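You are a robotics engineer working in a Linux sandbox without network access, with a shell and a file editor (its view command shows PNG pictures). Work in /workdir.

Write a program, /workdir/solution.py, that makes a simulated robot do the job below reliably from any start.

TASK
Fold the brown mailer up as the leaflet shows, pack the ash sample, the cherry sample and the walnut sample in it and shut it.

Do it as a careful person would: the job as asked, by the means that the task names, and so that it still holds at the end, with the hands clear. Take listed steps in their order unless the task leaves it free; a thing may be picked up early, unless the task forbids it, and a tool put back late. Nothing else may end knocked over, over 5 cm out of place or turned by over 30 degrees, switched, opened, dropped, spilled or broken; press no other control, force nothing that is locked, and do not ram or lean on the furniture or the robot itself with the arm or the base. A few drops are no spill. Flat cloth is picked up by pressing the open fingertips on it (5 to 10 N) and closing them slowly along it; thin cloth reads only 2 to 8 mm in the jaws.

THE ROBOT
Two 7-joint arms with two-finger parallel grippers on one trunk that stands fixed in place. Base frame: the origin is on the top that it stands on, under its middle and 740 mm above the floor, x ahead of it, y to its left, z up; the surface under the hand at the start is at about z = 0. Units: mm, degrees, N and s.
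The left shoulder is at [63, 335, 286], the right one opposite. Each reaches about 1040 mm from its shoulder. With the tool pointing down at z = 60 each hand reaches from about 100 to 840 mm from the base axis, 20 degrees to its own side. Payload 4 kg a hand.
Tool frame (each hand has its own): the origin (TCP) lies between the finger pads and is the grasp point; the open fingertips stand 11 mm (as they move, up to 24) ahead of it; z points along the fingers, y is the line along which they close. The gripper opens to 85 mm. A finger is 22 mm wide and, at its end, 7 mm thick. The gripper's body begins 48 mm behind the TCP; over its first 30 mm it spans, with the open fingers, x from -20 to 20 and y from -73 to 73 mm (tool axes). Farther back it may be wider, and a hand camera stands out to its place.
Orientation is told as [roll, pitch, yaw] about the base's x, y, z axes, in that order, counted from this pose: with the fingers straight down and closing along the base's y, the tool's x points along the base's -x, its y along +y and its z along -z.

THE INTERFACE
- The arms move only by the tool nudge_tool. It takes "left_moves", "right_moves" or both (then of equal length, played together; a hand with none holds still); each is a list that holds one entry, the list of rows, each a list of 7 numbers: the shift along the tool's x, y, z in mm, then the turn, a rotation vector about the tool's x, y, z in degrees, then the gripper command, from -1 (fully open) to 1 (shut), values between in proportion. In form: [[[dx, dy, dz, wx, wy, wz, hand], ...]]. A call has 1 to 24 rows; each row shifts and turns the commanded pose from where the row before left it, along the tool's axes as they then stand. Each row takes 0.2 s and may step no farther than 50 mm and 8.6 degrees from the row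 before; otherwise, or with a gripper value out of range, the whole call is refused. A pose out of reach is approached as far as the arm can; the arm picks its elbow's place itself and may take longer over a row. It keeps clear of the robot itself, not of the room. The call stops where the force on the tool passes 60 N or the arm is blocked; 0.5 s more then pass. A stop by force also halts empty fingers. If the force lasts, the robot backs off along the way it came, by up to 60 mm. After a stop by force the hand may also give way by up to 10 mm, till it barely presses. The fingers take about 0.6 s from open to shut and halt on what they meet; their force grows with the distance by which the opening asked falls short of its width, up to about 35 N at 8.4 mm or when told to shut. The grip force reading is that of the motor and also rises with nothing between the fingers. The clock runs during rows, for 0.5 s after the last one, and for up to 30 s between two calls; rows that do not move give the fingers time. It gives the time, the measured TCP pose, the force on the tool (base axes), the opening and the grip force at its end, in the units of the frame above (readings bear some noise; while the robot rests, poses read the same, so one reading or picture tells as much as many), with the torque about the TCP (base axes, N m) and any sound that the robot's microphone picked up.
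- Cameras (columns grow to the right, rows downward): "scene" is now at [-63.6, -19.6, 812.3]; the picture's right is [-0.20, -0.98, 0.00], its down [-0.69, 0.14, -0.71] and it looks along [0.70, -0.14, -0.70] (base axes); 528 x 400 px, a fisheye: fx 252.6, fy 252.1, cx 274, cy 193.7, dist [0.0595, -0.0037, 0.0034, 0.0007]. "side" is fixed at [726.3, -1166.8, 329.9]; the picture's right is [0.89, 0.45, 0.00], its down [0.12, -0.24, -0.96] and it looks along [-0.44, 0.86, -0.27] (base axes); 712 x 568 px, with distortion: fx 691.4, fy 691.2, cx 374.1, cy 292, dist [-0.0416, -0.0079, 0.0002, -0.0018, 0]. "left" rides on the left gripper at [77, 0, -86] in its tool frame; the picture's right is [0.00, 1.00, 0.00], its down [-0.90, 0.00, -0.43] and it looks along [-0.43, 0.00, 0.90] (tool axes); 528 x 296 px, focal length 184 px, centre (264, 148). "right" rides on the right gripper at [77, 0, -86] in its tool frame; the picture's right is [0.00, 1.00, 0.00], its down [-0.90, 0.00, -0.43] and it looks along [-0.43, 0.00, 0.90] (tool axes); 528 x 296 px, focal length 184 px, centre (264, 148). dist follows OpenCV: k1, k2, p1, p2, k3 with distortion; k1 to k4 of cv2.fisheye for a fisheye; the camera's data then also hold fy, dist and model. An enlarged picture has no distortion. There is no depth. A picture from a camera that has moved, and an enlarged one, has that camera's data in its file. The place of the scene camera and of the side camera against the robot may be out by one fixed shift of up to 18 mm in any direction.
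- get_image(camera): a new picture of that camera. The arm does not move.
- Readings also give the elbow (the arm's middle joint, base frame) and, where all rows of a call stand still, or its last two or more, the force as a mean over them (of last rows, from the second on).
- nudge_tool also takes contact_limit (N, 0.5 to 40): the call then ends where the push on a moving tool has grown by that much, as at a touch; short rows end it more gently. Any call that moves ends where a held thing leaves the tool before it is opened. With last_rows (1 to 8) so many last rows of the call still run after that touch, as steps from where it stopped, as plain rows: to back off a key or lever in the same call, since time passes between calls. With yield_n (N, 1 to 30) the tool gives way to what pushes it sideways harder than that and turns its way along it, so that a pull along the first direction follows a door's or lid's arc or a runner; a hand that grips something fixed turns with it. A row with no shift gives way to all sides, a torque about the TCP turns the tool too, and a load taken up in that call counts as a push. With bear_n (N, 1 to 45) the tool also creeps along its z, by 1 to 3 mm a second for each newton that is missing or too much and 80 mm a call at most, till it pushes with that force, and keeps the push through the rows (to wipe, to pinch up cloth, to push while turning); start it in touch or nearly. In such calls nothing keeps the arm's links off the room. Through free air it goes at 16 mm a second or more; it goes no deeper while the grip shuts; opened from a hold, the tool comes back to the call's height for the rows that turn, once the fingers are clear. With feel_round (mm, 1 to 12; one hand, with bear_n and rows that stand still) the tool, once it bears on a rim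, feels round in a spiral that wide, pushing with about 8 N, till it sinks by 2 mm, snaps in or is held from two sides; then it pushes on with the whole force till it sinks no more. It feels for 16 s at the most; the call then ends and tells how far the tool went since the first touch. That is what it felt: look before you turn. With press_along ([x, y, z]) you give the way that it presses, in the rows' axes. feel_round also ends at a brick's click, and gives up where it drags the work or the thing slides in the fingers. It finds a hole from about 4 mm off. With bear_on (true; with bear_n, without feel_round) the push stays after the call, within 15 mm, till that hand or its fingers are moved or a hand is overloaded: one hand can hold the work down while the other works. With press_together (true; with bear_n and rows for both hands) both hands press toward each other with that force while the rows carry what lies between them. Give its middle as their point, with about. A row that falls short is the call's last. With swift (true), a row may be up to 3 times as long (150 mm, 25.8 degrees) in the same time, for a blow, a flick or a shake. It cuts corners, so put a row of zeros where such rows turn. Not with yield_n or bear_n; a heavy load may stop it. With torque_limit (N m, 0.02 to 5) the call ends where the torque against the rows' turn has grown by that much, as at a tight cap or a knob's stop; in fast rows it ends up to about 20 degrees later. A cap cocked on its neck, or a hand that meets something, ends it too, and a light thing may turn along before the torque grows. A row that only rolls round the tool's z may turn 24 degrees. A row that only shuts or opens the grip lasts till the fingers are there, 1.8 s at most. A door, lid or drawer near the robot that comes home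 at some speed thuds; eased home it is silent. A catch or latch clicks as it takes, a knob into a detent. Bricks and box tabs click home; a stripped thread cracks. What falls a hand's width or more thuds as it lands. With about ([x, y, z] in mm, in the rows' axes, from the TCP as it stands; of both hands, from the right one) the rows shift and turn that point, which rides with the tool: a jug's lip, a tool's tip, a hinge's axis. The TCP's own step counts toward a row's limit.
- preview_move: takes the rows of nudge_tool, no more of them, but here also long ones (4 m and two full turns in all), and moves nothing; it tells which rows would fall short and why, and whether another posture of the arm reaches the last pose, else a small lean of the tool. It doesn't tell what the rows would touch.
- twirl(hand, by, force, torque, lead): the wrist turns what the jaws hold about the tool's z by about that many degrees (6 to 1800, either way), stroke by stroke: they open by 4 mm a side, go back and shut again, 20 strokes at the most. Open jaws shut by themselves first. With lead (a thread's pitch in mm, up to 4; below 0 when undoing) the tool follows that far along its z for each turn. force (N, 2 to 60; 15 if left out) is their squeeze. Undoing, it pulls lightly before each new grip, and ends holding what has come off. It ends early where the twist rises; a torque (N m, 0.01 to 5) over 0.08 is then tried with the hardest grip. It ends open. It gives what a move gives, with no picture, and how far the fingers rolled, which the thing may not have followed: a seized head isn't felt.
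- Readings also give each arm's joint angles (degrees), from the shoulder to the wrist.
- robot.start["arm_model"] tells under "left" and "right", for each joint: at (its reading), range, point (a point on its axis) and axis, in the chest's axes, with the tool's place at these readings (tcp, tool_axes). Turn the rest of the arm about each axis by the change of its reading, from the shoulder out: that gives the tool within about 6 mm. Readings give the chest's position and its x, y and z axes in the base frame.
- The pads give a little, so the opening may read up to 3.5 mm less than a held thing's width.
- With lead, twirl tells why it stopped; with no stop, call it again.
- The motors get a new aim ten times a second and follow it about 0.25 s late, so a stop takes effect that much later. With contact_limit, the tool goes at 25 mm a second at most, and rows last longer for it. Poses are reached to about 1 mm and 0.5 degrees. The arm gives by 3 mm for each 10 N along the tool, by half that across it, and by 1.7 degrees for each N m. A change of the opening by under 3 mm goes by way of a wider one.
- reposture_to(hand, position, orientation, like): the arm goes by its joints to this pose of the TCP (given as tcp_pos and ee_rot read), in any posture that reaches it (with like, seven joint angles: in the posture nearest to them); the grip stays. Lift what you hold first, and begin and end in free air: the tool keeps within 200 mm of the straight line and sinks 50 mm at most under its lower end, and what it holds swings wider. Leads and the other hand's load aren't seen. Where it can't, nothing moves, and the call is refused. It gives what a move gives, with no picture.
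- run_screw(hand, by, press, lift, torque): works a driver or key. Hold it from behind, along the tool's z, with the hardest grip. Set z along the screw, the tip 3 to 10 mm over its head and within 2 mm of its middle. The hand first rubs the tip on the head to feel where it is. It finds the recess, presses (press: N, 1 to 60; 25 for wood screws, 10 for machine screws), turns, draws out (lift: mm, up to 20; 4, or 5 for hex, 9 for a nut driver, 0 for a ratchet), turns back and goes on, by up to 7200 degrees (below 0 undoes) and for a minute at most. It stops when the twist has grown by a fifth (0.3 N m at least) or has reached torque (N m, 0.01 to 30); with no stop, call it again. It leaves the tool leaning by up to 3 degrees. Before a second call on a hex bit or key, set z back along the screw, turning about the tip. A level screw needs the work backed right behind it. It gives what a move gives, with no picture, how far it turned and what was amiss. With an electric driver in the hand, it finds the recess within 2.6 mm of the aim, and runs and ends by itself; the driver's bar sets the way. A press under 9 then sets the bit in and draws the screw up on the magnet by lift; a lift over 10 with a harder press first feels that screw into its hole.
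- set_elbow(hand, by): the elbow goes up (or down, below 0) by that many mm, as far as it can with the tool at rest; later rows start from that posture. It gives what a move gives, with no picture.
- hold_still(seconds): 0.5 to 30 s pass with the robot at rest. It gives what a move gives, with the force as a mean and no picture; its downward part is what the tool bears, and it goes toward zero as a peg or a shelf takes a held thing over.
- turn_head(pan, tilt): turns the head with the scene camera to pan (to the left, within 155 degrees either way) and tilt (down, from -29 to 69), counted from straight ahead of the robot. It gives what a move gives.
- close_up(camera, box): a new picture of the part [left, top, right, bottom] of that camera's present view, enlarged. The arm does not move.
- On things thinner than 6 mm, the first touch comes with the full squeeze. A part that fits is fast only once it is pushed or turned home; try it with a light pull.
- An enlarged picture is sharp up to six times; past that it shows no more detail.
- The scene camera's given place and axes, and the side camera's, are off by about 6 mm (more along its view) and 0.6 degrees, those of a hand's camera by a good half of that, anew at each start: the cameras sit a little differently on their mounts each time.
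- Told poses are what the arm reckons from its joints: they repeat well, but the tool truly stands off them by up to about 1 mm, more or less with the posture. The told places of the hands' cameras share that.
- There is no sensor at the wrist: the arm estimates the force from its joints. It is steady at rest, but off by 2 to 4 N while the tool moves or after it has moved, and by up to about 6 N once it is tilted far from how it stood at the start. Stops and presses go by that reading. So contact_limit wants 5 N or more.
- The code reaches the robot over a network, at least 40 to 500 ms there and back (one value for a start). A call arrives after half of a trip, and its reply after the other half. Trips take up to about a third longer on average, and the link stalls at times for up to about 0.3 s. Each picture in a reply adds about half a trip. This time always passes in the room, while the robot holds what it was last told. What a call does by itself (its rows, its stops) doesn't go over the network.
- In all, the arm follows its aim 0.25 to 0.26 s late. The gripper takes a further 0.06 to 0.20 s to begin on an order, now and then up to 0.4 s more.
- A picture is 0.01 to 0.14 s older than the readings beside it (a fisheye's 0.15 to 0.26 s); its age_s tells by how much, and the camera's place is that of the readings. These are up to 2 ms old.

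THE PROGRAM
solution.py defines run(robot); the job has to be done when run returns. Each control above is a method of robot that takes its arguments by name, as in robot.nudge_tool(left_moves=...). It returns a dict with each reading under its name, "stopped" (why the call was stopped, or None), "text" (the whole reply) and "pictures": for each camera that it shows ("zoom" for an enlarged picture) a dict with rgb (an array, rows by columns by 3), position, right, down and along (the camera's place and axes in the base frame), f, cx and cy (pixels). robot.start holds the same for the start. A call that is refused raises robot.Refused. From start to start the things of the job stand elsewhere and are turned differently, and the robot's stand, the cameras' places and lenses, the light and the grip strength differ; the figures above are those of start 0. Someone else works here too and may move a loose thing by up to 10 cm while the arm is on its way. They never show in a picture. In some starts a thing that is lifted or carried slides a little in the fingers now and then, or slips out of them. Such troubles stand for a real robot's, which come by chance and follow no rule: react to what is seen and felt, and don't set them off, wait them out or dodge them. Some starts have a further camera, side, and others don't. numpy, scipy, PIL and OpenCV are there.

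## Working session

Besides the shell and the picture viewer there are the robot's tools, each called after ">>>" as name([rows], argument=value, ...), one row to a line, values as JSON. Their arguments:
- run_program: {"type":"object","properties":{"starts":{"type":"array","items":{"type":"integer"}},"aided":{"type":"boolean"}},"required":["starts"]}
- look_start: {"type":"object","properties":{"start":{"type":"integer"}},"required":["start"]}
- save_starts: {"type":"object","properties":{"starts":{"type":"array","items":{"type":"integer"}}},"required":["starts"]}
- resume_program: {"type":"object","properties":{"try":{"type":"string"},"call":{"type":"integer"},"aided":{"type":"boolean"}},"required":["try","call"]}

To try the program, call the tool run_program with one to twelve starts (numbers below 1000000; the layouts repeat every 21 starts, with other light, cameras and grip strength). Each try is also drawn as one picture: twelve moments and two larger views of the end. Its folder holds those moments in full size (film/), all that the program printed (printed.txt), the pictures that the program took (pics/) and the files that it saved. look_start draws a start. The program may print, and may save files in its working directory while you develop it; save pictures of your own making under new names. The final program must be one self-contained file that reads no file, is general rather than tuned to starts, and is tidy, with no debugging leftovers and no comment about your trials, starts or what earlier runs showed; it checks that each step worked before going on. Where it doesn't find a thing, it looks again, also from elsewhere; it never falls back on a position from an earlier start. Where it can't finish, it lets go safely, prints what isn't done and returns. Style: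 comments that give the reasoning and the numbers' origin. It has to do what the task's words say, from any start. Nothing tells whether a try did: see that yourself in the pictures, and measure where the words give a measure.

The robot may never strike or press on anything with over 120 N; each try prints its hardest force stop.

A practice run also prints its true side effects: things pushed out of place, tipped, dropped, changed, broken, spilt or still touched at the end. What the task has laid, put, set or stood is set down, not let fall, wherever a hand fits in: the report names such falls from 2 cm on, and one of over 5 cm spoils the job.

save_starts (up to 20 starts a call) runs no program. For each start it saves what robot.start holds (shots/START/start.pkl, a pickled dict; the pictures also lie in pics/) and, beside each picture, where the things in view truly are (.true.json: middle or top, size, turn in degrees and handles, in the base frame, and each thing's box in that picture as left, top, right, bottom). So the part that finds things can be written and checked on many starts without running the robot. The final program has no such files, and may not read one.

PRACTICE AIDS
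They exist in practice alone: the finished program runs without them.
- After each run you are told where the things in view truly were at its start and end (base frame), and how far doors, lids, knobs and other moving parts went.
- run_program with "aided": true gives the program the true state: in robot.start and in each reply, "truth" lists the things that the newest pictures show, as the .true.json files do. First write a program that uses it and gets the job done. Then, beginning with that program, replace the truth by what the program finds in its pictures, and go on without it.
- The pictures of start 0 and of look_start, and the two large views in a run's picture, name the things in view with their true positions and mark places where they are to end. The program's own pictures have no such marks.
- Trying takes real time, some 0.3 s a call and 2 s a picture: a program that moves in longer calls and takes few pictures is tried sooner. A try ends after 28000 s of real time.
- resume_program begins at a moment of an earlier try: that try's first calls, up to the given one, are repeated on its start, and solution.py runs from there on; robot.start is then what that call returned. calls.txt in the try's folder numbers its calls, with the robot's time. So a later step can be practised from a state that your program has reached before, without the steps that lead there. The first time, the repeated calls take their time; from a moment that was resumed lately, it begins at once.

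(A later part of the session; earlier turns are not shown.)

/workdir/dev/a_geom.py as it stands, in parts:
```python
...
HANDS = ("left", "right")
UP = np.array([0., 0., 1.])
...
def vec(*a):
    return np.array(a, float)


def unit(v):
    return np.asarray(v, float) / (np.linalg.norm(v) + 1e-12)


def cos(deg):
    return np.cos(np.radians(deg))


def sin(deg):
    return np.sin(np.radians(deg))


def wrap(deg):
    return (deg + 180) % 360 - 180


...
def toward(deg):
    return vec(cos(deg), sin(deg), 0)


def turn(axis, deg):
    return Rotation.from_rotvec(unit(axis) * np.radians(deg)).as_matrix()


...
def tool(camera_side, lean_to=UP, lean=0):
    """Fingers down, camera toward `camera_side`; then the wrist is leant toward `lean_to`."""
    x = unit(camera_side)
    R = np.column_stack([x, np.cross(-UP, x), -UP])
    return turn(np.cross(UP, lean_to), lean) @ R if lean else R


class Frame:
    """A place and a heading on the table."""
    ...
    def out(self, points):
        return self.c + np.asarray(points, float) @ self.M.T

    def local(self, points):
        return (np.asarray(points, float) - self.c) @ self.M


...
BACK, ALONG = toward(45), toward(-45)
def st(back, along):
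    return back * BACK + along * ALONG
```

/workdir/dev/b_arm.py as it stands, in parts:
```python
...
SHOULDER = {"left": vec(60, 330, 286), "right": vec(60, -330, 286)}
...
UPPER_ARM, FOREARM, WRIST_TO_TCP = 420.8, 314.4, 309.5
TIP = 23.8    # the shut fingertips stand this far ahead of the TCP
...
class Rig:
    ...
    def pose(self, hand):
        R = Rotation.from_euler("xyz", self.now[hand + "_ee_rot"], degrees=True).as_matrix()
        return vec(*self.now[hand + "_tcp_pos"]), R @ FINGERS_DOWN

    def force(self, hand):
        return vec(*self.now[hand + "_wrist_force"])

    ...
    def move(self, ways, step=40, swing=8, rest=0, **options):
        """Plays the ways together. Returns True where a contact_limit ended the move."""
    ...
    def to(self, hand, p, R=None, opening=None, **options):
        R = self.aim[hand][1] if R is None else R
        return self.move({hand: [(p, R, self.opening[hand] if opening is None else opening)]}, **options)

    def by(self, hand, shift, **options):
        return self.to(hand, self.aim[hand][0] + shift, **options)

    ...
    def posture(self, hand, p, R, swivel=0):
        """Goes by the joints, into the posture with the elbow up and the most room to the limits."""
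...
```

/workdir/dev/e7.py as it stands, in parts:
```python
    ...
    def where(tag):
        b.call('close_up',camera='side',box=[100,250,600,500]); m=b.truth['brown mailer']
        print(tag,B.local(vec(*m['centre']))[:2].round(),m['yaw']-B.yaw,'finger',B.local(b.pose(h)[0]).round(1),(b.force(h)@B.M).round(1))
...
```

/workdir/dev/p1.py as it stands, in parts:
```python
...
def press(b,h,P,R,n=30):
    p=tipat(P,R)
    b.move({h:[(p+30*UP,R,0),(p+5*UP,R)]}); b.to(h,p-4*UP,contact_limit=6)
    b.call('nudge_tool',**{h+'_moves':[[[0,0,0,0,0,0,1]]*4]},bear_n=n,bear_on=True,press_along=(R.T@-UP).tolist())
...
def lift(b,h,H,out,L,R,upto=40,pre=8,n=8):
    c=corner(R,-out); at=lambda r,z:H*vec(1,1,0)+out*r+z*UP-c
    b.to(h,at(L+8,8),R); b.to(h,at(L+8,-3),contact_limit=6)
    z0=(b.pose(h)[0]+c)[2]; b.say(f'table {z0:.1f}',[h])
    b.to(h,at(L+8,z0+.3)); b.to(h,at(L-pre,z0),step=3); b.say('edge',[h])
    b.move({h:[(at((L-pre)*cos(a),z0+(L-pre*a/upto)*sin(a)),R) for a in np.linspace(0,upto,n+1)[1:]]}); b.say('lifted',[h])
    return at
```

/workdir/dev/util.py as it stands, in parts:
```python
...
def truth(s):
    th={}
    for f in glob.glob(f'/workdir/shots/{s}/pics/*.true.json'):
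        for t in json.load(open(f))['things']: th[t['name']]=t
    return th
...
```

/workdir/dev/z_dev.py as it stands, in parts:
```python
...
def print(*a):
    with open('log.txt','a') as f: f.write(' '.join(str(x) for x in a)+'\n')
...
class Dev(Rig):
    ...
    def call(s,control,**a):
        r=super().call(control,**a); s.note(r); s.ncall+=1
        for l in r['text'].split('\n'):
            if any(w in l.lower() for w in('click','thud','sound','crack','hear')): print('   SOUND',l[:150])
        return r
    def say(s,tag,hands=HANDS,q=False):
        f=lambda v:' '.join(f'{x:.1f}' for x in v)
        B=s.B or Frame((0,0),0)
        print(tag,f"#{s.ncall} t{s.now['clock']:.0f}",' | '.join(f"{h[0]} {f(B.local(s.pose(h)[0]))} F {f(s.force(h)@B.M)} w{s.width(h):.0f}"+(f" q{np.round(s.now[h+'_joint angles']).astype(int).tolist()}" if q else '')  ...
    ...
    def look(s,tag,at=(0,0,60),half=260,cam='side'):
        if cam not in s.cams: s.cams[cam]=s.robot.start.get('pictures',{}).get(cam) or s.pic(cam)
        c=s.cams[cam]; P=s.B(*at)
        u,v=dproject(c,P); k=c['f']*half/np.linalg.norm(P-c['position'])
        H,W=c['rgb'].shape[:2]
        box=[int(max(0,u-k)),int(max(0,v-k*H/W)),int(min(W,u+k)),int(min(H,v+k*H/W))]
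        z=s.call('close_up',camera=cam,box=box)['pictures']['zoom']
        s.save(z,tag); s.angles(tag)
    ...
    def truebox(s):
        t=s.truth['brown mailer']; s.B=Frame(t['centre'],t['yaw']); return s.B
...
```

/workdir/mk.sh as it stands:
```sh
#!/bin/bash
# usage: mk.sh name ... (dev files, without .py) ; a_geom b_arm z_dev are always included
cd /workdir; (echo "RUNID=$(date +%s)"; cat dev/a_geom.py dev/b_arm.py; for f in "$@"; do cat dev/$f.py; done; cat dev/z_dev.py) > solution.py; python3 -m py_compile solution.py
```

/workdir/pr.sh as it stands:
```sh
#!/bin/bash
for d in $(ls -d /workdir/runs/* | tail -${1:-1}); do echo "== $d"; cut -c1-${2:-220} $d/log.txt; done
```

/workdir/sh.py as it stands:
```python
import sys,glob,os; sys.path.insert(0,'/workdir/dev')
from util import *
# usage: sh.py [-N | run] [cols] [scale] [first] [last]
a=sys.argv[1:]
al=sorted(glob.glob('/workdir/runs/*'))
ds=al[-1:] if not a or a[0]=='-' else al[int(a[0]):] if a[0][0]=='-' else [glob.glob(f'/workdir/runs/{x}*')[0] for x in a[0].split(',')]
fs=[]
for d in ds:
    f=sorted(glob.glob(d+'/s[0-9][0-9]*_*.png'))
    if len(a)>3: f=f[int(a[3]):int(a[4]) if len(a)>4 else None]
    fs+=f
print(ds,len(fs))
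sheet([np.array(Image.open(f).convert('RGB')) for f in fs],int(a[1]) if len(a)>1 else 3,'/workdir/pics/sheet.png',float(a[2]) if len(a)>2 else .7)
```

```bash
cd /workdir
cat > dev/c_blank.py <<'E'
# ---------------------------------------------------------------- the mailer

# The mailer's own frame: u along its base, v toward the lid, origin under the base's middle.
# All measures were taken from enlarged pictures of the blank. The card is 3 thick.
HALF_OUTLINE = vec((0, -129.5), (101, -129.5), (133, -125), (157, -112), (157, -62), (173, -62), (179, -59),
                   (245, -55), (245, 55), (179, 59), (173, 62), (157, 62), (157, 112), (133, 125), (101, 127.5),
                   (101, 134), (110, 137), (125, 149), (140, 167), (152, 185), (152, 223), (93, 244.5),
                   (89, 251), (89, 295), (84, 306), (72, 311.5))
OUTLINE = np.vstack([HALF_OUTLINE, HALF_OUTLINE[:0:-1] * [-1, 1]])

# Where it is folded: both hands reach all of it, and the lid's wings clear the right arm's foot.
STATION = Frame(st(40, 415), 150)
MAST = vec(-5, 0, 0)


def densely(outline, gap):
    ends = zip(outline, np.roll(outline, -1, 0))
    return np.vstack([np.linspace(a, b, int(np.linalg.norm(b - a) / gap) + 1, endpoint=False) for a, b in ends])


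def off_segment(P, A, B):
    """Distance of the points P from the segments A-B."""
    k = np.clip(((P - A) * (B - A)).sum(-1) / ((B - A) ** 2).sum(-1), 0, 1)
    return np.linalg.norm(P - A - k[..., None] * (B - A), axis=-1)


E
cat > dev/d_steer.py <<'E'
# ---------------------------------------------------------------- steering the flat blank

# A fingertip grips the card no better than the table does, so the blank cannot be dragged by
# pressing on it. Two fingertips in opposite notches of its outline hold it captive without any
# force. Each notch: where the tip's middle stands in it (13 from both edges), and the way out.
NOTCHES = {"front": ((170, -75), -45), "back": ((170, 75), 45), "wing": ((135, 138), 15), "tuck": ((103, 255), 35)}
OPPOSITE = [("back", "front"), ("tuck", "front"), ("wing", "front"), ("wing", "wing"), ("tuck", "wing")]
CAGES = sorted({pair[::order] for a, b in OPPOSITE for side in (1, -1) for order in (1, -1)
                for pair in [((a, side), (b, -side))]})
PIVOT = vec(0, 53, 0)    # middle of the smallest circle round the blank


def notch(name, side, out=0):
    (u, v), way = NOTCHES[name]
    return vec(side * (u + out * cos(way)), v + out * sin(way), 0)


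class Route:
    """Cost to the station from every pose on a grid (back, along, yaw), for every cage."""
    STEP, SWING, NEW_CAGE = 15., 7.5, 12.

    def __init__(self, leaflet_foot):
        goal = STATION.out(PIVOT)
        self.axes = [goal @ BACK + self.STEP * np.arange(-13, 4), goal @ ALONG + self.STEP * np.arange(-9, 12),
                     STATION.yaw + np.arange(0, 360, self.SWING)]
        back, along, yaw = np.meshgrid(*self.axes, indexing="ij")
        pivots = back[..., None] * BACK + along[..., None] * ALONG
        c, s = cos(yaw)[..., None], sin(yaw)[..., None]

        def placed(point):
            u, v = point[0] - PIVOT[0], point[1] - PIVOT[1]
            return pivots + c * vec(u, v, 0) + s * vec(-v, u, 0)

        def gap(P, Q):
            return np.linalg.norm((P - Q)[..., :2], axis=-1)

        room = np.min([np.minimum(leaflet_foot - placed(p) @ BACK, gap(placed(p), MAST) - 60)
                       for p in densely(OUTLINE, 40)], axis=0)
        self.toll = np.where(room > 15, 1., 10. + (15 - room))    # tight poses are dear, but can be left
        foot = {h: SHOULDER[h] * [1, 1, 0] for h in HANDS}
        self.free = []
        for cage in CAGES:
            L, R = (placed(notch(*n, out=10)) for n in cage)
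            self.free.append((gap(L, foot["left"]) < LEFT_REACH) & (gap(L, MAST) > 170)
                             & (gap(R, foot["right"]) > 265) & (gap(R, foot["right"]) < 700)
                             & (np.maximum(L @ BACK, R @ BACK) < leaflet_foot - 55)
                             & (off_segment(L, foot["right"], R) > 165) & (off_segment(R, foot["left"], L) > 200)
                             & (off_segment(foot["right"], foot["left"], L) > 165))
        self.free = np.array(self.free)
        self.moves = [m for m in np.ndindex(3, 3, 3) if m != (1, 1, 1)]
        cost = np.full(self.free.shape, np.inf, np.float32)
        cost[:, 13, 9, 0] = 0
        while True:
            cost[~self.free] = np.inf
            before = cost.copy()
            cost = np.minimum(cost, self.onward(cost).min(0) )
            cost = np.minimum(cost, cost.min(0) + self.NEW_CAGE)
            cost[~self.free] = np.inf
            if np.array_equal(cost, before):
                break
        self.cost = cost

    def onward(self, cost):
        """The cost by way of each neighbour."""
        wide = np.pad(np.pad(cost, [(0, 0)] * 3 + [(1, 1)], "wrap"), [(0, 0), (1, 1), (1, 1), (0, 0)], constant_values=np.inf)
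        n = cost.shape
        return np.array([wide[:, i:i + n[1], j:j + n[2], k:k + n[3]] + np.linalg.norm([i - 1, j - 1, k - 1]) * self.toll
                         for i, j, k in self.moves], np.float32)

    def frame(self, cell):
        back, along, yaw = (axis[i] for axis, i in zip(self.axes, cell))
        return Frame(st(back, along) - turn(UP, yaw) @ PIVOT, yaw)

    def strokes(self, blank):
        """[(cage, poses)] that take the blank to the station."""
        P = blank.out(PIVOT)
        cell = (np.abs(self.axes[0] - P @ BACK).argmin(), np.abs(self.axes[1] - P @ ALONG).argmin(),
                np.abs(wrap(self.axes[2] - blank.yaw)).argmin())
        if not np.isfinite(self.cost[(slice(None), *cell)].min()):
            return None
        onward, strokes = self.onward(self.cost), []
        while not strokes or self.cost[(slice(None), *cell)].min() > 0:
            cage, poses = self.cost[(slice(None), *cell)].argmin(), [strokes[-1][1][-1] if strokes else blank]
            while 0 < self.cost[(cage, *cell)] > onward[(slice(None), cage, *cell)].min() - 1e-3:
                i, j, k = self.moves[onward[(slice(None), cage, *cell)].argmin()]
                cell = (cell[0] + i - 1, cell[1] + j - 1, (cell[2] + k - 1) % len(self.axes[2]))
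                poses.append(self.frame(cell))
            strokes.append((CAGES[cage], poses))
        return strokes


E
cat > /tmp/t1.py <<'E'
import sys,time; sys.path.insert(0,'/workdir/dev')
from util import truth
for f in 'a_geom b_arm c_blank d_steer'.split(): exec(open(f'/workdir/dev/{f}.py').read())
for LEFT_REACH in (715,800,850):
    t0=time.time(); r=Route(225); print(LEFT_REACH,time.time()-t0,len(CAGES),np.isfinite(r.cost.min(0)).mean())
    for s in range(20):
        m=truth(s)['brown mailer']; S=r.strokes(Frame(m['centre'],m['yaw']))
        print(' ',s,m['yaw'],S and [(c[0][0][0]+c[1][0][0],round(p[-1].yaw)) for c,p in S],end=';')
    print()
E
python3 /tmp/t1.py
```

```text
Still running in the background as job /tmp/bash_jobs.1000/fd34c62f41a9 (pid 2362).
```

```bash
cd /workdir && cat /tmp/bash_jobs.1000/fd34c62f41a9/std* | tail; free -m | head -2; sed -i 's/for LEFT_REACH in (715,800,850)/for LEFT_REACH in (800,)/' /tmp/t1.py; timeout -s INT 60 python3 -u /tmp/t1.py 2>&1 | tail -20
```

```text
bash: line 186:  2368 Killed                     python3 /tmp/t1.py
               total        used        free      shared  buff/cache   available
Mem:            3984         242        3843          13          46        3742
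800 1.3240041732788086 18 0.7490662931839402
Traceback (most recent call last):
  File "/tmp/t1.py", line 7, in <module>
    m=truth(s)['brown mailer']; S=r.strokes(Frame(m['centre'],m['yaw']))
                                  ~~~~~~~~~^^^^^^^^^^^^^^^^^^^^^^^^^^^^^
  File "<string>", line 84, in strokes
KeyboardInterrupt
```

```bash
cd /workdir && python3 - <<'E'
s=open('dev/d_steer.py').read()
s=s.replace("""            cost[~self.free] = np.inf
            before = cost.copy()
            cost = np.minimum(cost, self.onward(cost).min(0) )
            cost = np.minimum(cost, cost.min(0) + self.NEW_CAGE)
            cost[~self.free] = np.inf
""","""            before = cost
            cost = np.where(self.free, np.minimum(cost, self.onward(cost).min(0)), np.inf)
            cost = np.where(self.free, np.minimum(cost, cost.min(0) + self.NEW_CAGE), np.inf)
""")
open('dev/d_steer.py','w').write(s)
E
sed -i 's/for LEFT_REACH in (800,)/for LEFT_REACH in (715,800,850)/' /tmp/t1.py; timeout -s INT 100 python3 -u /tmp/t1.py 2>&1 | tail -20 | tr -d "'"
```

```text
715 1.667707920074463 18 0.6922268907563025
  0 -21.0 [(tw, -75), (wt, -142), (ft, 150)];  1 -57.0 [(ww, -120), (ft, -165), (ft, 150)];  2 -111.0 [(ft, -165), (ft, 150)];  3 12.0 [(tf, 0), (tf, 60), (bf, 120), (fb, 150)];  4 89.0 [(bf, 112), (fb, 150)];  5 -84.0 [(wt, -142), (ft, 150)];  6 -80.0 [(wt, -142), (ft, 150)];  7 -17.0 [(tf, 0), (tf, 60), (bf, 120), (fb, 150)];  8 -46.0 [(tf, -82), (wt, -142), (ft, 150)];  9 -55.0 [(ww, -105), (ft, -158), (ft, 150)];  10 30.0 None;  11 -52.0 [(ww, -105), (ft, -165), (ft, 150)];  12 -40.0 [(tf, 0), (tf, 60), (bf, 120), (fb, 150)];  13 -43.0 [(tw, -98), (wt, -142), (ft, 150)];  14 -53.0 [(ww, -105), (ft, -158), (ft, 150)];  15 60.0 [(bf, 120), (fb, 150)];  16 -73.0 [(wt, -142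), (ft, 150)];  17 -170.0 [(ft, -180), (ft, 150)];  18 -35.0 [(tf, -75), (wt, -142), (ft, 150)];  19 -28.0 [(tf, 0), (tf, 60), (bf, 120), (fb, 150)];
800 1.597564935684204 18 0.748891223155929
  0 -21.0 [(tf, 8), (wf, 82), (fb, 150)];  1 -57.0 [(tf, 8), (wf, 82), (fb, 150)];  2 -111.0 [(ft, -165), (ft, 150)];  3 12.0 [(tf, 8), (wf, 82), (fb, 150)];  4 89.0 [(bf, 112), (fb, 150)];  5 -84.0 [(wt, -165), (ft, 150)];  6 -80.0 [(wt, -165), (ft, 150)];  7 -17.0 [(tf, 8), (wf, 82), (fb, 150)];  8 -46.0 [(tf, 8), (wf, 82), (fb, 150)];  9 -55.0 [(tf, 8), (wf, 82), (fb, 150)];  10 30.0 None;  11 -52.0 [(bf, -75), (wt, -165), (ft, 150)];  12 -40.0 [(tf, 8), (wf, 82), (fb, 150)];  13 -43.0 [(tf, 8), (wf, 82), (fb, 150)];  14 -53.0 [(tf, 8), (wf, 82), (fb, 150)];  15 60.0 [(bf, 120), (fb, 150)];  16 -73.0 [(wt, -165), (ft, 150)];  17 -170.0 [(ft, -180), (ft, 150)];  18 -35.0 [(tf, 8), (wf, 82), (fb, 150)];  19 -28.0 [(tf, 8), (wf, 82), (fb, 150)];
850 1.5055232048034668 18 0.7646475256769374
  0 -21.0 [(tw, -120), (ft, 165), (ft, 150)];  1 -57.0 [(ww, -128), (ft, 165), (ft, 150)];  2 -111.0 [(ft, 165), (ft, 150)];  3 12.0 [(tf, 8), (bf, 120), (fb, 150)];  4 89.0 [(bf, 112), (fb, 150)];  5 -84.0 [(tw, -105), (ft, 165), (ft, 150)];  6 -80.0 [(wt, -142), (ft, 165), (ft, 150)];  7 -17.0 [(tf, 8), (bf, 120), (fb, 150)];  8 -46.0 [(tw, -112), (ft, 165), (ft, 150)];  9 -55.0 [(tw, -112), (ft, 165), (ft, 150)];  10 30.0 None;  11 -52.0 [(ww, -150), (ft, 165), (ft, 150)];  12 -40.0 [(tw, -105), (ft, 165), (ft, 150)];  13 -43.0 [(tw, -112), (ft, 165), (ft, 150)];  14 -53.0 [(tw, -112), (ft, 165), (ft, 150)];  15 60.0 [(bf, 120), (fb, 150)];  16 -73.0 [(wt, -150), (ft, 165), (ft, 150)];  17 -170.0 [(ft, 165), (ft, 150)];  18 -35.0 [(tw, -120), (ft, 165), (ft, 150)];  19 -28.0 [(tf, 8), (bf, 120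), (fb, 150)];
```

```bash
cd /workdir && python3 - <<'E'
s=open('dev/d_steer.py').read()
a=s.index('        room = np.min('); b=s.index('    def frame(self, cell)')
s=s[:a]+'''        # Tight poses and leaning hands are dear but not barred, so that any start can be left.
        room = np.min([np.minimum(leaflet_foot - placed(p) @ BACK, gap(placed(p), MAST) - 60)
                       for p in densely(OUTLINE, 40)], axis=0)
        foot = {h: SHOULDER[h] * [1, 1, 0] for h in HANDS}
        tolls = []
        for cage in CAGES:
            L, R = (placed(notch(*n, out=10)) for n in cage)
            lean = np.maximum(needed_lean("left", L), -needed_lean("right", R))
            free = ((lean < 16) & (gap(R, foot["right"]) < 700) & (gap(L, MAST) > 170)
                    & (np.maximum(L @ BACK, R @ BACK) < leaflet_foot - 55)
                    # 165: a hand with its camera beside the other arm's links
                    & (off_segment(L, foot["right"], R) > 165) & (off_segment(R, foot["left"], L) > 200)
                    & (off_segment(foot["right"], foot["left"], L) > 165))
            tolls.append(np.where(free, 1 + lean / 6 + np.where(room > 15, 0, 25 - room), np.inf))
        self.toll = np.array(tolls, np.float32)
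        self.moves = [m for m in np.ndindex(3, 3, 3) if m != (1, 1, 1)]
        self.cost, before = np.full(self.toll.shape, np.inf, np.float32), None
        self.cost[:, 13, 9, 0] = np.where(np.isfinite(self.toll[:, 13, 9, 0]), 0, np.inf)
        while not np.array_equal(self.cost, before):
            before = self.cost
            cost = np.minimum(before, self.onward().min(0))
            self.cost = np.where(np.isfinite(self.toll), np.minimum(cost, cost.min(0) + self.NEW_CAGE), np.inf)

    def onward(self):
        """The cost by way of each neighbouring pose."""
        wide = np.pad(self.cost, [(0, 0), (1, 1), (1, 1), (0, 0)], constant_values=np.inf)
        wide, n = np.pad(wide, [(0, 0)] * 3 + [(1, 1)], "wrap"), self.cost.shape
        return np.array([wide[:, i:i + n[1], j:j + n[2], k:k + n[3]] + math.hypot(i - 1, j - 1, k - 1) * self.toll
                         for i, j, k in self.moves])

'''+s[b:]
s=s.replace("self.onward(self.cost), []","self.onward(), []")
s=s.replace('''class Route:''','''def needed_lean(hand, P):
    """Degrees by which the wrist must lean toward its shoulder (below 0: away) to put the tips at P."""
    d = np.linalg.norm((P - SHOULDER[hand])[..., :2], axis=-1)
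    return np.degrees(np.arcsin(np.clip((d - np.clip(d, 275, 705)) / (WRIST_TO_TCP + TIP), -1, 1)))


def tips_at(P, R):
    """The pose that puts the middle of the shut fingertips over P and their lowest corner at its height."""
    lowest = min((R @ vec(x, y, TIP))[2] for x in (-10, 10) for y in (-6, 6))
    return P - vec(*(R[:2, 2] * TIP), lowest), R, 0


def reaching(hand, P, camera_side):
    """Shut fingertips at P, as upright as the arm's reach allows."""
    return tips_at(P, tool(camera_side, unit((SHOULDER[hand] - P) * [1, 1, 0]), needed_lean(hand, P)))


class Route:''')
s+='''CAMERA_SIDE = {"left": toward(-30), "right": toward(-30)}


def stroke(rig, cage, poses):
    """Closes the cage round the blank, takes it through the poses and opens the cage again."""
    def ways(steps):
        return {h: [reaching(h, blank.out(notch(*n, out)) + z * UP, CAMERA_SIDE[h]) for blank, out, z in steps]
                for h, n in zip(HANDS, cage)}

    # The tips' corners are rounded, so they must graze the table to meet the card squarely.
    rig.move(ways([(poses[0], 22, 70), (poses[0], 22, 8)]))
    rig.move(ways([(poses[0], 22, -.2), (poses[0], 0, -.2)]), step=8)
    rig.move(ways([(blank, 0, -.2) for blank in poses[1:]]), step=22)
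    rig.move(ways([(poses[-1], 8, 1), (poses[-1], 8, 70)]))


'''
open('dev/d_steer.py','w').write(s)
s=open('dev/a_geom.py').read()
open('dev/a_geom.py','w').write("import math\n\n"+s)
E
sed -i 's/for LEFT_REACH in (715,800,850)/for LEFT_REACH in (1,)/' /tmp/t1.py; timeout -s INT 100 python3 -u /tmp/t1.py 2>&1 | tail -20 | tr -d "'"
cat > dev/e8.py <<'E'
def tostation(b):
    b.move({h:[(b.aim[h][0]*[1,1,0]+340*UP,b.aim[h][1],0)] for h in HANDS})
    for h,p in (('right',st(0,600)),('left',st(100,280))):
        b.posture(h,p+320*UP,tool(CAMERA_SIDE[h]))
    route=Route(225)
    for i in range(6):
        B=b.truebox()
        if np.linalg.norm(B.c-STATION.c)<12 and abs(wrap(B.yaw-STATION.yaw))<4: break
        cage,poses=route.strokes(B)[0]
        stroke(b,cage,poses); b.B=poses[-1]; b.say(str(cage),q=True); b.look('stroke')
def main(b):
    tostation(b); B=b.truebox(); U,W=B.U,B.V
    RL=tool(-W,U,35); RR=tool(-W)
    b.move({'left':[(B(90,0,90),RL)],'right':[(B(-200,-60,90),RR)]}); b.to('right',B(-60,-140,80)); b.say('ready',q=True)
    press(b,'left',B(65,0,3),RL); b.say('hold',q=True); b.look('hold')
    at=lift(b,'right',B(-60,-61.5),-W,68.5,RR); b.look('lifted')
    b.to('right',at(72,34)); b.look('free40')
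    b.move({'right':[(at(r,z),RR) for r,z in((75,12),(58,14),(50,24),(42,33),(30,42),(15,47),(1.5,48))]},step=8); b.say('90'); b.look('held90')
    b.to('right',at(50,48)); b.look('free90')
    for a in(105,115):
        b.to('right',at(1.5+48/np.tan(np.radians(a)),48),step=10); b.say(f'{a}'); b.look(f'held{a}')
        b.to('right',at(40,48)); b.look(f'free{a}')
    b.call('hold_still',seconds=20); b.look('20s')
E
./mk.sh c_blank d_steer p1 e8; python3 dry.py 17 1;  python3 dry.py 17 | tail -3
```

```text
1 0.9003458023071289 18 0.9021358543417367
  0 -21.0 [(tw, -98), (ft, 165), (fb, 150)];  1 -57.0 [(bf, -105), (ft, 165), (fb, 150)];  2 -111.0 [(ft, 165), (fb, 150)];  3 12.0 [(tf, 22), (bf, 112), (fb, 150)];  4 89.0 [(fb, 150)];  5 -84.0 [(wt, -180), (fb, 150)];  6 -80.0 [(wt, -180), (fb, 150)];  7 -17.0 [(tf, 8), (wf, 82), (fb, 150)];  8 -46.0 [(wf, -98), (ft, 165), (fb, 150)];  9 -55.0 [(ww, -120), (ft, 165), (fb, 150)];  10 30.0 [(bf, 112), (fb, 150)];  11 -52.0 [(ww, -112), (ft, 165), (fb, 150)];  12 -40.0 [(wf, -98), (ft, 165), (fb, 150)];  13 -43.0 [(tw, -98), (ft, 165), (fb, 150)];  14 -53.0 [(ww, -120), (ft, 165), (fb, 150)];  15 60.0 [(bf, 120), (fb, 150)];  16 -73.0 [(wt, -180), (fb, 150)];  17 -170.0 [(ft, 165), (fb, 150)];  18 -35.0 [(tw, -98), (ft, 165), (fb, 150)];  19 -28.0 [(tw, -98), (ft, 165), (fb, 150)];
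ok
calls 31 clock 39
DRY call 38 left margin -99 [ 205. -380.   23.] wrist dist 741
ok
calls 61 clock 83
```

>>> run_program(starts=[17], aided=true)

```text
start 17: the program ran to its end; ended at 33 s after 13 calls; force stops 0; side effects: none; picture: runs/016_start17/film.png
truly, at the start (base frame, mm): brown mailer middle [282.0, -366.0, 2.0], turned -170.0 degrees; ash sample middle [453.0, -730.0, 8.0], turned 83.0 degrees; brown mailer inside top [282.0, -370.0, 3.0], turned -170.0 degrees; cherry sample middle [518.0, -658.0, 8.0], turned 145.0 degrees; walnut sample middle [663.0, -526.0, 8.0], turned -173.0 degrees; leaflet middle [531.0, -78.0, 133.0], turned -41.0 degrees; brown mailer left lid wing middle [432.0, -532.0, 2.0], turned to 0.0 degrees (shut 90.0, open 0.0); brown mailer left front ear middle [390.0, -249.0, 2.0], turned to -0.0 degrees (shut 90.0, open 0.0); brown mailer lid middle [316.0, -553.0, 2.0], turned to 0.0 degrees (shut 90.0, open 0.0); brown mailer left back ear middle [424.0, -436.0, 2.0], turned to 0.0 degrees (shut 90.0, open 0.0); brown mailer tuck flap middle [333.0, -642.0, 2.0], turned to -0.0 degrees (shut 90.0, open 0.0); brown mailer back wall middle [299.0, -460.0, 2.0], turned to -0.0 degrees (shut 90.0, open 0.0); brown mailer front wall middle [264.0, -272.0, 2.0], turned to 0.0 degrees (shut 90.0, open 0.0); brown mailer left outer wall middle [417.0, -341.0, 2.0], turned to 0.0 degrees (shut 90.0, open 0.0); brown mailer right lid wing middle [200.0, -575.0, 2.0], turned to 0.0 degrees (shut 90.0, open 0.0); brown mailer left wall top middle [455.0, -334.0, 2.0], turned to 0.0 degrees (shut 90.0, open 0.0)
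truly, at the end (base frame, mm): brown mailer middle [304.0, -305.0, 2.0], turned 170.0 degrees; ash sample middle [453.0, -730.0, 8.0], turned 83.0 degrees; brown mailer inside top [304.0, -309.0, 3.0], turned 170.0 degrees; cherry sample middle [518.0, -658.0, 8.0], turned 145.0 degrees; walnut sample middle [663.0, -526.0, 8.0], turned -173.0 degrees; brown mailer right lid wing middle [156.0, -473.0, 2.0], turned to 0.0 degrees (shut 90.0, open 0.0); brown mailer left front ear middle [446.0, -232.0, 2.0], turned to 0.0 degrees (shut 90.0, open 0.0); brown mailer left wall top middle [478.0, -334.0, 2.0], turned to 0.2 degrees (shut 90.0, open 0.0); brown mailer left inner wall middle [515.0, -340.0, 2.0], turned to 0.1 degrees (shut 90.0, open 0.0); brown mailer left outer wall middle [440.0, -328.0, 2.0], turned to -0.0 degrees (shut 90.0, open 0.0); brown mailer tuck flap middle [258.0, -582.0, 2.0], turned to 0.3 degrees (shut 90.0, open 0.0); brown mailer lid middle [273.0, -492.0, 2.0], turned to 0.0 degrees (shut 90.0, open 0.0); brown mailer right back ear middle [163.0, -377.0, 2.0], turned to 0.0 degrees (shut 90.0, open 0.0); leaflet middle [531.0, -78.0, 133.0], turned -41.0 degrees; brown mailer left back ear middle [414.0, -419.0, 2.0], turned to 0.0 degrees (shut 90.0, open 0.0); brown mailer front wall middle [320.0, -210.0, 2.0], turned to 0.0 degrees (shut 90.0, open 0.0)
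truly, parts that move: brown mailer left lid wing turns from 90 (shut) to 0 (open) degrees: 0 at the start, 0 to 0 on the way, 0 at the end; brown mailer left front ear turns from 90 (shut) to 0 (open) degrees: -0 at the start, -0 to -0 on the way, 0 at the end; brown mailer lid turns from 90 (shut) to 0 (open) degrees: 0 at the start, 0 to 0 on the way, 0 at the end; brown mailer left back ear turns from 90 (shut) to 0 (open) degrees: 0 at the start, 0 to 0 on the way, 0 at the end; brown mailer tuck flap turns from 90 (shut) to 0 (open) degrees: -0 at the start, -0 to 0.3 on the way, 0.3 at the end; brown mailer back wall turns from 90 (shut) to 0 (open) degrees: -0 at the start, -0 to -0 on the way, -0 at the end; brown mailer front wall turns from 90 (shut) to 0 (open) degrees: 0 at the start, 0 to 0 on the way, 0 at the end; brown mailer left outer wall turns from 90 (shut) to 0 (open) degrees: 0 at the start, 0 to 0 on the way, -0 at the end
```

```bash
cd /workdir && ./pr.sh 1 && python3 sh.py - 4 .55
```

```text
== /workdir/runs/016_start17
(('front', -1), ('tuck', 1)) #7 t27 l -173.7 -83.0 95.5 F -0.8 1.1 -1.1 w0 q[54, 69, 1, 28, -1, 77, -23] | r 107.5 262.1 96.0 F -0.4 -0.2 -0.9 w0 q[-58, 19, 13, 136, -6, 37, 46]
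  > stroke  | box 9 17 2 yaw 10 tilt 0
(('front', -1), ('tuck', 1)) #12 t33 l -174.0 -83.0 94.4 F -1.4 -0.2 -0.5 w0 q[54, 69, 1, 27, -1, 78, -23] | r 106.3 262.9 96.2 F -0.5 -0.4 0.1 w0 q[-58, 19, 13, 136, -6, 37, 47]
  > stroke  | box 4 4 2 yaw 5 tilt 0
Traceback (most recent call last):
  File "solution.py", line 475, in run
    try: main(Dev(robot))
         ~~~~^^^^^^^^^^^^
  File "solution.py", line 406, in main
    tostation(b); B=b.truebox(); U,W=B.U,B.V
    ~~~~~~~~~^^^
  File "solution.py", line 403, in tostation
    cage,poses=route.strokes(B)[0]
               ~~~~~~~~~~~~~~~~^^^
TypeError: 'NoneType' object is not subscriptable

['/workdir/runs/016_start17'] 2
```

View /workdir/pics/sheet.png

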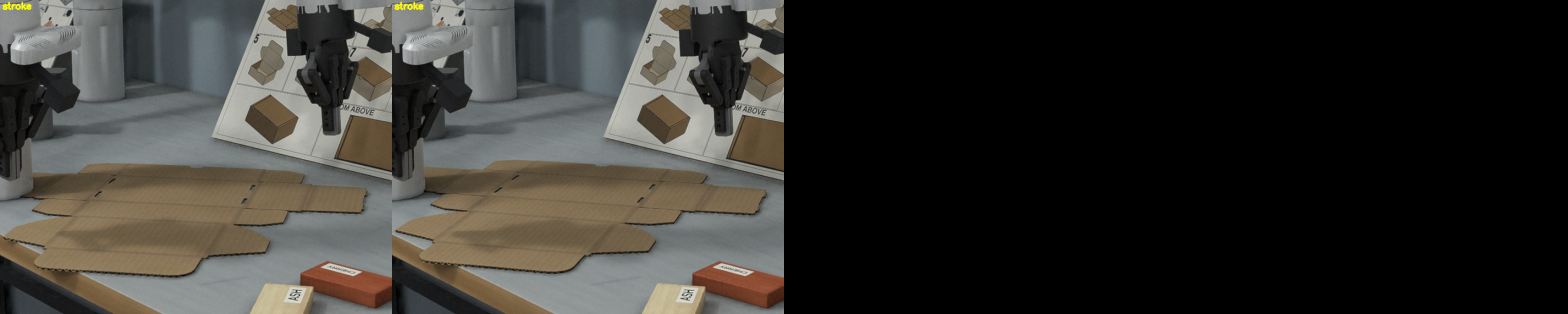

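```bash
cd /workdir && python3 - <<'E'
import sys; sys.path.insert(0,'dev')
from util import *
acc={}
for s in range(20):
    t=truth(s); m=t['brown mailer']; a=np.radians(m['yaw']); M=np.array([[np.cos(a),-np.sin(a)],[np.sin(a),np.cos(a)]])
    for n,p in t.items():
        if 'now' in p:
            k=[x for x in p if x in('centre','middle')][0]
            acc.setdefault(n,[]).append(np.r_[(np.array(p[k][:2])-m['centre'][:2])@M,p.get('size',[0,0,0])])
            ex=p
for n,v in acc.items(): print(n[13:],len(v),np.mean(v,0).round(1))
print(ex)
E
```

```text
right wall top 18 [175.9  -0.    0.    0.    0. ]
right inner wall 18 [213.3  -0.    0.    0.    0. ]
right outer wall 17 [ 1.381e+02 -1.000e-01  0.000e+00  0.000e+00  0.000e+00]
right back ear 17 [127.5  94.7   0.    0.    0. ]
right front ear 15 [127.6 -94.6   0.    0.    0. ]
right lid wing 17 [117.6 191.1   0.    0.    0. ]
back wall 16 [ 0. 96.  0.  0.  0.]
front wall 11 [ -0.  -95.7   0.    0.    0. ]
tuck flap 15 [ -0.3 281.1   0.    0.    0. ]
lid 16 [ -0.3 190.4   0.    0.    0. ]
left lid wing 10 [-118.2  190.4    0.     0.     0. ]
left back ear 7 [-127.6   94.2    0.     0.     0. ]
left inner wall 5 [-213.1   -0.5    0.     0.     0. ]
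left wall top 6 [-1.76e+02 -1.00e-01  0.00e+00  0.00e+00  0.00e+00]
left outer wall 6 [-137.8   -0.3    0.     0.     0. ]
left front ear 6 [-127.4  -95.     0.     0.     0. ]
{'name': 'brown mailer back wall', 'centre': [291.0, -351.0, 2.0], 'moves': 'turns', 'axis': [0.89, -0.46, 0.0], 'pivot': [275.0, -382.0, 2.0], 'now': -0.0, 'shut_open': [90.0, 0.0], 'box': [58, 0, 113, 74]}
```

```bash
cd /workdir && cat > dev/e9.py <<'E'
def main(b):
    B=b.truebox(); U,W=B.U,B.V
    RL=tool(toward(-100),toward(110),20); h='right'
    b.to('left',vec(400,-40,330),opening=0)
    b.posture('right',B(-213,0,200),tool(-U))
    b.posture('left',vec(350,-100,300),RL)
    b.move({'left':[(B(0,-95,150),RL,0)]})
    press(b,'left',B(20,-95,3),RL,40)
    def probe(u,v,du,dv,far=45):
        d=B.M@vec(du,dv,0); R=tool(-U if du else W); p=B(u,v)-11*d
        b.move({h:[(p+(TIP+25)*UP,R,0)]}); b.to(h,p+(TIP-1.3)*UP,step=10); z=b.pose(h)[0][2]-TIP
        if z>1.3: print((u,v,du,dv),'on card',round(z,1))
        else:
            s=b.by(h,far*d,contact_limit=6); e=B.local(b.pose(h)[0]+11*d)
            print((u,v,du,dv),'z',round(z,1),s,(e-[0,0,TIP]).round(1),(b.force(h)@B.M).round(1))
        b.by(h,-4*d); b.by(h,25*UP)
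    for a in[(-257,0,1,0),(-257,32,1,0),(-225,68,0,-1),(-190,70,0,-1),(-168,95,1,0),(-168,120,1,0),(-165,137,1,0,70),(-165,150,1,0,70),(-165,165,1,0),(-165,190,1,0),(-165,222,1,0),(-165,238,1,0,80),(-165,249,1,0,80),(-110,260,0,-1),(-135,250,0,-1),(-100,280,1,0),(-100,310,1,0),(-40,322,0,-1)]: probe(*a)
    b.look('end')
E
./mk.sh c_blank d_steer p1 e9; python3 dry.py 17
```

```text
ok
calls 98 clock 123
```

>>> run_program(starts=[17], aided=true)

```text
start 17: the program ran to its end; ended at 126 s after 98 calls; force stops 0; side effects: sample box front is still touched; picture: runs/017_start17/film.png
truly, at the start (base frame, mm): brown mailer middle [282.0, -366.0, 2.0], turned -170.0 degrees; ash sample middle [453.0, -730.0, 8.0], turned 83.0 degrees; brown mailer inside top [282.0, -370.0, 3.0], turned -170.0 degrees; cherry sample middle [518.0, -658.0, 8.0], turned 145.0 degrees; walnut sample middle [663.0, -526.0, 8.0], turned -173.0 degrees; leaflet middle [531.0, -78.0, 133.0], turned -41.0 degrees; brown mailer left lid wing middle [432.0, -532.0, 2.0], turned to 0.0 degrees (shut 90.0, open 0.0); brown mailer left front ear middle [390.0, -249.0, 2.0], turned to -0.0 degrees (shut 90.0, open 0.0); brown mailer lid middle [316.0, -553.0, 2.0], turned to 0.0 degrees (shut 90.0, open 0.0); brown mailer left back ear middle [424.0, -436.0, 2.0], turned to 0.0 degrees (shut 90.0, open 0.0); brown mailer tuck flap middle [333.0, -642.0, 2.0], turned to -0.0 degrees (shut 90.0, open 0.0); brown mailer back wall middle [299.0, -460.0, 2.0], turned to -0.0 degrees (shut 90.0, open 0.0); brown mailer front wall middle [264.0, -272.0, 2.0], turned to 0.0 degrees (shut 90.0, open 0.0); brown mailer left outer wall middle [417.0, -341.0, 2.0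], turned to 0.0 degrees (shut 90.0, open 0.0); brown mailer right lid wing middle [200.0, -575.0, 2.0], turned to 0.0 degrees (shut 90.0, open 0.0); brown mailer left wall top middle [455.0, -334.0, 2.0], turned to 0.0 degrees (shut 90.0, open 0.0)
truly, at the end (base frame, mm): brown mailer middle [281.0, -371.0, 2.0], turned -170.0 degrees; ash sample middle [453.0, -730.0, 8.0], turned 83.0 degrees; brown mailer inside top [282.0, -374.0, 3.0], turned -170.0 degrees; cherry sample middle [518.0, -658.0, 8.0], turned 145.0 degrees; walnut sample middle [663.0, -526.0, 8.0], turned -173.0 degrees; brown mailer front wall middle [265.0, -276.0, 2.0], turned to 0.0 degrees (shut 90.0, open 0.0); brown mailer tuck flap middle [329.0, -648.0, 2.0], turned to -0.0 degrees (shut 90.0, open 0.0); brown mailer right front ear middle [139.0, -299.0, 2.0], turned to 0.1 degrees (shut 90.0, open 0.0); brown mailer left front ear middle [391.0, -255.0, 2.0], turned to 0.1 degrees (shut 90.0, open 0.0); brown mailer lid middle [314.0, -558.0, 2.0], turned to 0.0 degrees (shut 90.0, open 0.0); brown mailer right outer wall middle [145.0, -394.0, 2.0], turned to 0.1 degrees (shut 90.0, open 0.0); brown mailer left lid wing middle [430.0, -539.0, 2.0], turned to -0.0 degrees (shut 90.0, open 0.0); brown mailer right wall top middle [108.0, -401.0, 2.0], turned to -0.0 degrees (shut 90.0, open 0.0); brown mailer left outer wall middle [417.0, -347.0, 2.0], turned to 0.0 degrees (shut 90.0, open 0.0); brown mailer back wall middle [298.0, -465.0, 2.0], turned to -0.1 degrees (shut 90.0, open 0.0); brown mailer right lid wing middle [198.0, -579.0, 2.0], turned to 0.0 degrees (shut 90.0, open 0.0)
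truly, parts that move: brown mailer left lid wing turns from 90 (shut) to 0 (open) degrees: 0 at the start, 0 to 0 on the way, -0 at the end; brown mailer left front ear turns from 90 (shut) to 0 (open) degrees: -0 at the start, -0 to 0.1 on the way, 0.1 at the end; brown mailer lid turns from 90 (shut) to 0 (open) degrees: 0 at the start, 0 to 0 on the way, 0 at the end; brown mailer left back ear turns from 90 (shut) to 0 (open) degrees: 0 at the start, 0 to 0.3 on the way, 0.3 at the end; brown mailer tuck flap turns from 90 (shut) to 0 (open) degrees: -0 at the start, -0 to -0 on the way, -0 at the end; brown mailer back wall turns from 90 (shut) to 0 (open) degrees: -0 at the start, -0.1 to -0 on the way, -0.1 at the end; brown mailer front wall turns from 90 (shut) to 0 (open) degrees: 0 at the start, 0 to 0.1 on the way, 0 at the end; brown mailer left outer wall turns from 90 (shut) to 0 (open) degrees: 0 at the start, 0 to 0.4 on the way, 0 at the end
```

```bash
cd /workdir && ./pr.sh 1
```

```text
== /workdir/runs/017_start17
(-257, 0, 1, 0) z -0.6 True [-245.2    0.5   -0.7] [-0.   0.9  0.7]
(-257, 32, 1, 0) z -0.5 True [-247.6   32.5   -0.7] [-0.2  0.8  1.4]
(-225, 68, 0, -1) z -0.6 True [-225.    58.9   -0.5] [0.9 0.4 1.7]
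(-190, 70, 0, -1) z -0.6 True [-191.    66.6   -0.5] [-0.7  0.9  2.8]
(-168, 95, 1, 0) z -0.6 True [-160.    94.4   -0.7] [-0.1 -0.2  2.5]
(-168, 120, 1, 0) z -0.6 True [-156.   120.    -0.5] [1.  0.6 1.6]
(-165, 137, 1, 0) z -0.7 True [-159.7  136.3   -0.6] [0.4 0.3 3.7]
(-165, 150, 1, 0) z -0.6 True [-137.   150.    -0.5] [ 0.5 -0.5  3. ]
(-165, 165, 1, 0) z -0.7 True [-164.4  165.3   -0.8] [0.3 1.5 2.6]
(-165, 190, 1, 0) z -0.8 True [-161.8  189.8   -0.6] [0.1 0.1 3. ]
(-165, 222, 1, 0) z -0.8 True [-164.8  221.9   -0.7] [0.3 0.1 2.1]
(-165, 238, 1, 0) z -0.6 True [-161.1  237.2   -0.7] [0.3 0.2 2. ]
(-165, 249, 1, 0) z -0.6 True [-162.4  249.2   -0.9] [0.3 1.1 2.4]
(-110, 260, 0, -1) z -0.6 True [-110.   257.3   -0.8] [-1.   0.4  3.4]
(-135, 250, 0, -1) z -0.7 True [-135.7  248.1   -0.8] [-0.9 -1.1  3.5]
(-100, 280, 1, 0) z -0.9 True [-97.5 279.5  -0.4] [1.  0.5 3.6]
(-100, 310, 1, 0) z -0.7 True [-98.4 310.1  -0.7] [0.4 1.  2.7]
(-40, 322, 0, -1) z -0.8 True [-40.7 319.8  -0.8] [-0.2 -1.2  4.2]
  > end  | box 2 5 2 yaw 0 tilt 0
```

```bash
cd /workdir && python3 - <<'E'
s=open('dev/e9.py').read()
s=s.replace("z=b.pose(h)[0][2]-TIP\n","z=b.pose(h)[0][2]-TIP; b.to(h,p+(TIP+z+.45)*UP)\n").replace("press(b,'left',B(20,-95,3),RL,40)","b.to('left',B(20,-95,60),tool(toward(-100),toward(110),3)); press(b,'left',B(20,-95,3),b.aim['left'][1],40)")
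s=s.replace("(-257,0,1,0),(-257,32,1,0),(-225,68,0,-1),","")
open('dev/e9.py','w').write(s)
E
./mk.sh c_blank d_steer p1 e9; python3 dry.py 17
```

```text
ok
calls 99 clock 121
```

>>> run_program(starts=[17], aided=true)

```text
start 17: the program ran to its end; ended at 130 s after 98 calls; force stops 0; side effects: sample box front is still touched; picture: runs/018_start17/film.png
truly, at the start (base frame, mm): brown mailer middle [282.0, -366.0, 2.0], turned -170.0 degrees; ash sample middle [453.0, -730.0, 8.0], turned 83.0 degrees; brown mailer inside top [282.0, -370.0, 3.0], turned -170.0 degrees; cherry sample middle [518.0, -658.0, 8.0], turned 145.0 degrees; walnut sample middle [663.0, -526.0, 8.0], turned -173.0 degrees; leaflet middle [531.0, -78.0, 133.0], turned -41.0 degrees; brown mailer left lid wing middle [432.0, -532.0, 2.0], turned to 0.0 degrees (shut 90.0, open 0.0); brown mailer left front ear middle [390.0, -249.0, 2.0], turned to -0.0 degrees (shut 90.0, open 0.0); brown mailer lid middle [316.0, -553.0, 2.0], turned to 0.0 degrees (shut 90.0, open 0.0); brown mailer left back ear middle [424.0, -436.0, 2.0], turned to 0.0 degrees (shut 90.0, open 0.0); brown mailer tuck flap middle [333.0, -642.0, 2.0], turned to -0.0 degrees (shut 90.0, open 0.0); brown mailer back wall middle [299.0, -460.0, 2.0], turned to -0.0 degrees (shut 90.0, open 0.0); brown mailer front wall middle [264.0, -272.0, 2.0], turned to 0.0 degrees (shut 90.0, open 0.0); brown mailer left outer wall middle [417.0, -341.0, 2.0], turned to 0.0 degrees (shut 90.0, open 0.0); brown mailer right lid wing middle [200.0, -575.0, 2.0], turned to 0.0 degrees (shut 90.0, open 0.0); brown mailer left wall top middle [455.0, -334.0, 2.0], turned to 0.0 degrees (shut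 90.0, open 0.0)
truly, at the end (base frame, mm): brown mailer middle [278.0, -374.0, 2.0], turned -173.0 degrees; ash sample middle [453.0, -730.0, 8.0], turned 83.0 degrees; brown mailer inside top [278.0, -378.0, 3.0], turned -173.0 degrees; cherry sample middle [518.0, -658.0, 8.0], turned 145.0 degrees; walnut sample middle [663.0, -526.0, 8.0], turned -173.0 degrees; brown mailer front wall middle [265.0, -279.0, 2.0], turned to 0.0 degrees (shut 90.0, open 0.0); brown mailer tuck flap middle [315.0, -653.0, 2.0], turned to -0.3 degrees (shut 90.0, open 0.0); brown mailer right front ear middle [139.0, -297.0, 2.0], turned to 0.1 degrees (shut 90.0, open 0.0); brown mailer left front ear middle [392.0, -264.0, 2.0], turned to 0.0 degrees (shut 90.0, open 0.0); brown mailer left lid wing middle [420.0, -548.0, 2.0], turned to 0.1 degrees (shut 90.0, open 0.0); brown mailer right outer wall middle [141.0, -392.0, 2.0], turned to 0.0 degrees (shut 90.0, open 0.0); brown mailer lid middle [303.0, -563.0, 2.0], turned to 0.1 degrees (shut 90.0, open 0.0); brown mailer left outer wall middle [415.0, -356.0, 2.0], turned to 0.0 degrees (shut 90.0, open 0.0); brown mailer right wall top middle [104.0, -397.0, 2.0], turned to -0.0 degrees (shut 90.0, open 0.0); brown mailer back wall middle [290.0, -470.0, 2.0], turned to -0.0 degrees (shut 90.0, open 0.0); brown mailer left wall top middle [452.0, -351.0, 2.0], turned to 0.0 degrees (shut 90.0, open 0.0)
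truly, parts that move: brown mailer left lid wing turns from 90 (shut) to 0 (open) degrees: 0 at the start, -0.1 to 0.1 on the way, 0.1 at the end; brown mailer left front ear turns from 90 (shut) to 0 (open) degrees: -0 at the start, -0 to -0 on the way, 0 at the end; brown mailer lid turns from 90 (shut) to 0 (open) degrees: 0 at the start, 0 to 0.2 on the way, 0.1 at the end; brown mailer left back ear turns from 90 (shut) to 0 (open) degrees: 0 at the start, 0 to 1.3 on the way, 0.1 at the end; brown mailer tuck flap turns from 90 (shut) to 0 (open) degrees: -0 at the start, -0.3 to -0 on the way, -0.3 at the end; brown mailer back wall turns from 90 (shut) to 0 (open) degrees: -0 at the start, -0.1 to -0 on the way, -0 at the end; brown mailer front wall turns from 90 (shut) to 0 (open) degrees: 0 at the start, 0 to 0.1 on the way, 0 at the end; brown mailer left outer wall turns from 90 (shut) to 0 (open) degrees: 0 at the start, 0 to 0.7 on the way, 0 at the end
```

```bash
cd /workdir && ./pr.sh 1
```

```text
== /workdir/runs/018_start17
(-190, 70, 0, -1) z -0.4 True [-1.895e+02  5.800e+01  1.000e-01] [0.2 0.9 0.1]
(-168, 95, 1, 0) z -0.5 True [-159.3   94.7    0.2] [-0.6  0.5 -0.2]
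(-168, 120, 1, 0) z -0.5 True [-155.   120.9    0.6] [-1.   1.3  0.9]
(-165, 137, 1, 0) z -0.5 True [-111.3  137.4    2. ] [0.3 1.4 3.6]
(-165, 150, 1, 0) z -0.6 True [-123.5  150.     2.2] [1.6 0.4 4.3]
(-165, 165, 1, 0) z -0.5 False [-122.7  164.9   -0.4] [-4.  -0.7  0.3]
(-165, 190, 1, 0) z -0.8 True [-150.7  189.3   -0.5] [ 0.8 -0.7  2.4]
(-165, 222, 1, 0) z -0.6 True [-138.2  221.4   -0.7] [ 0.3 -0.1  1.6]
(-165, 238, 1, 0) z -0.7 True [-147.2  237.1   -0.8] [ 0.5 -0.3  2.3]
(-165, 249, 1, 0) z -0.6 True [-157.7  248.2   -0.6] [-1.4  0.8  1.9]
(-110, 260, 0, -1) z -0.7 True [-110.3  247.8   -0.6] [-0.4 -1.2  3.4]
(-135, 250, 0, -1) z -0.7 True [-135.   238.6   -0.6] [-1.7  2.1  1.5]
(-100, 280, 1, 0) z -0.9 True [-96.9 279.5  -0.7] [2.4 0.5 3.2]
(-100, 310, 1, 0) z -0.5 True [-97.8 309.   -0.8] [ 0.  -0.3  2.3]
(-40, 322, 0, -1) on card 2.0
  > end  | box 5 7 2 yaw -3 tilt 0
```

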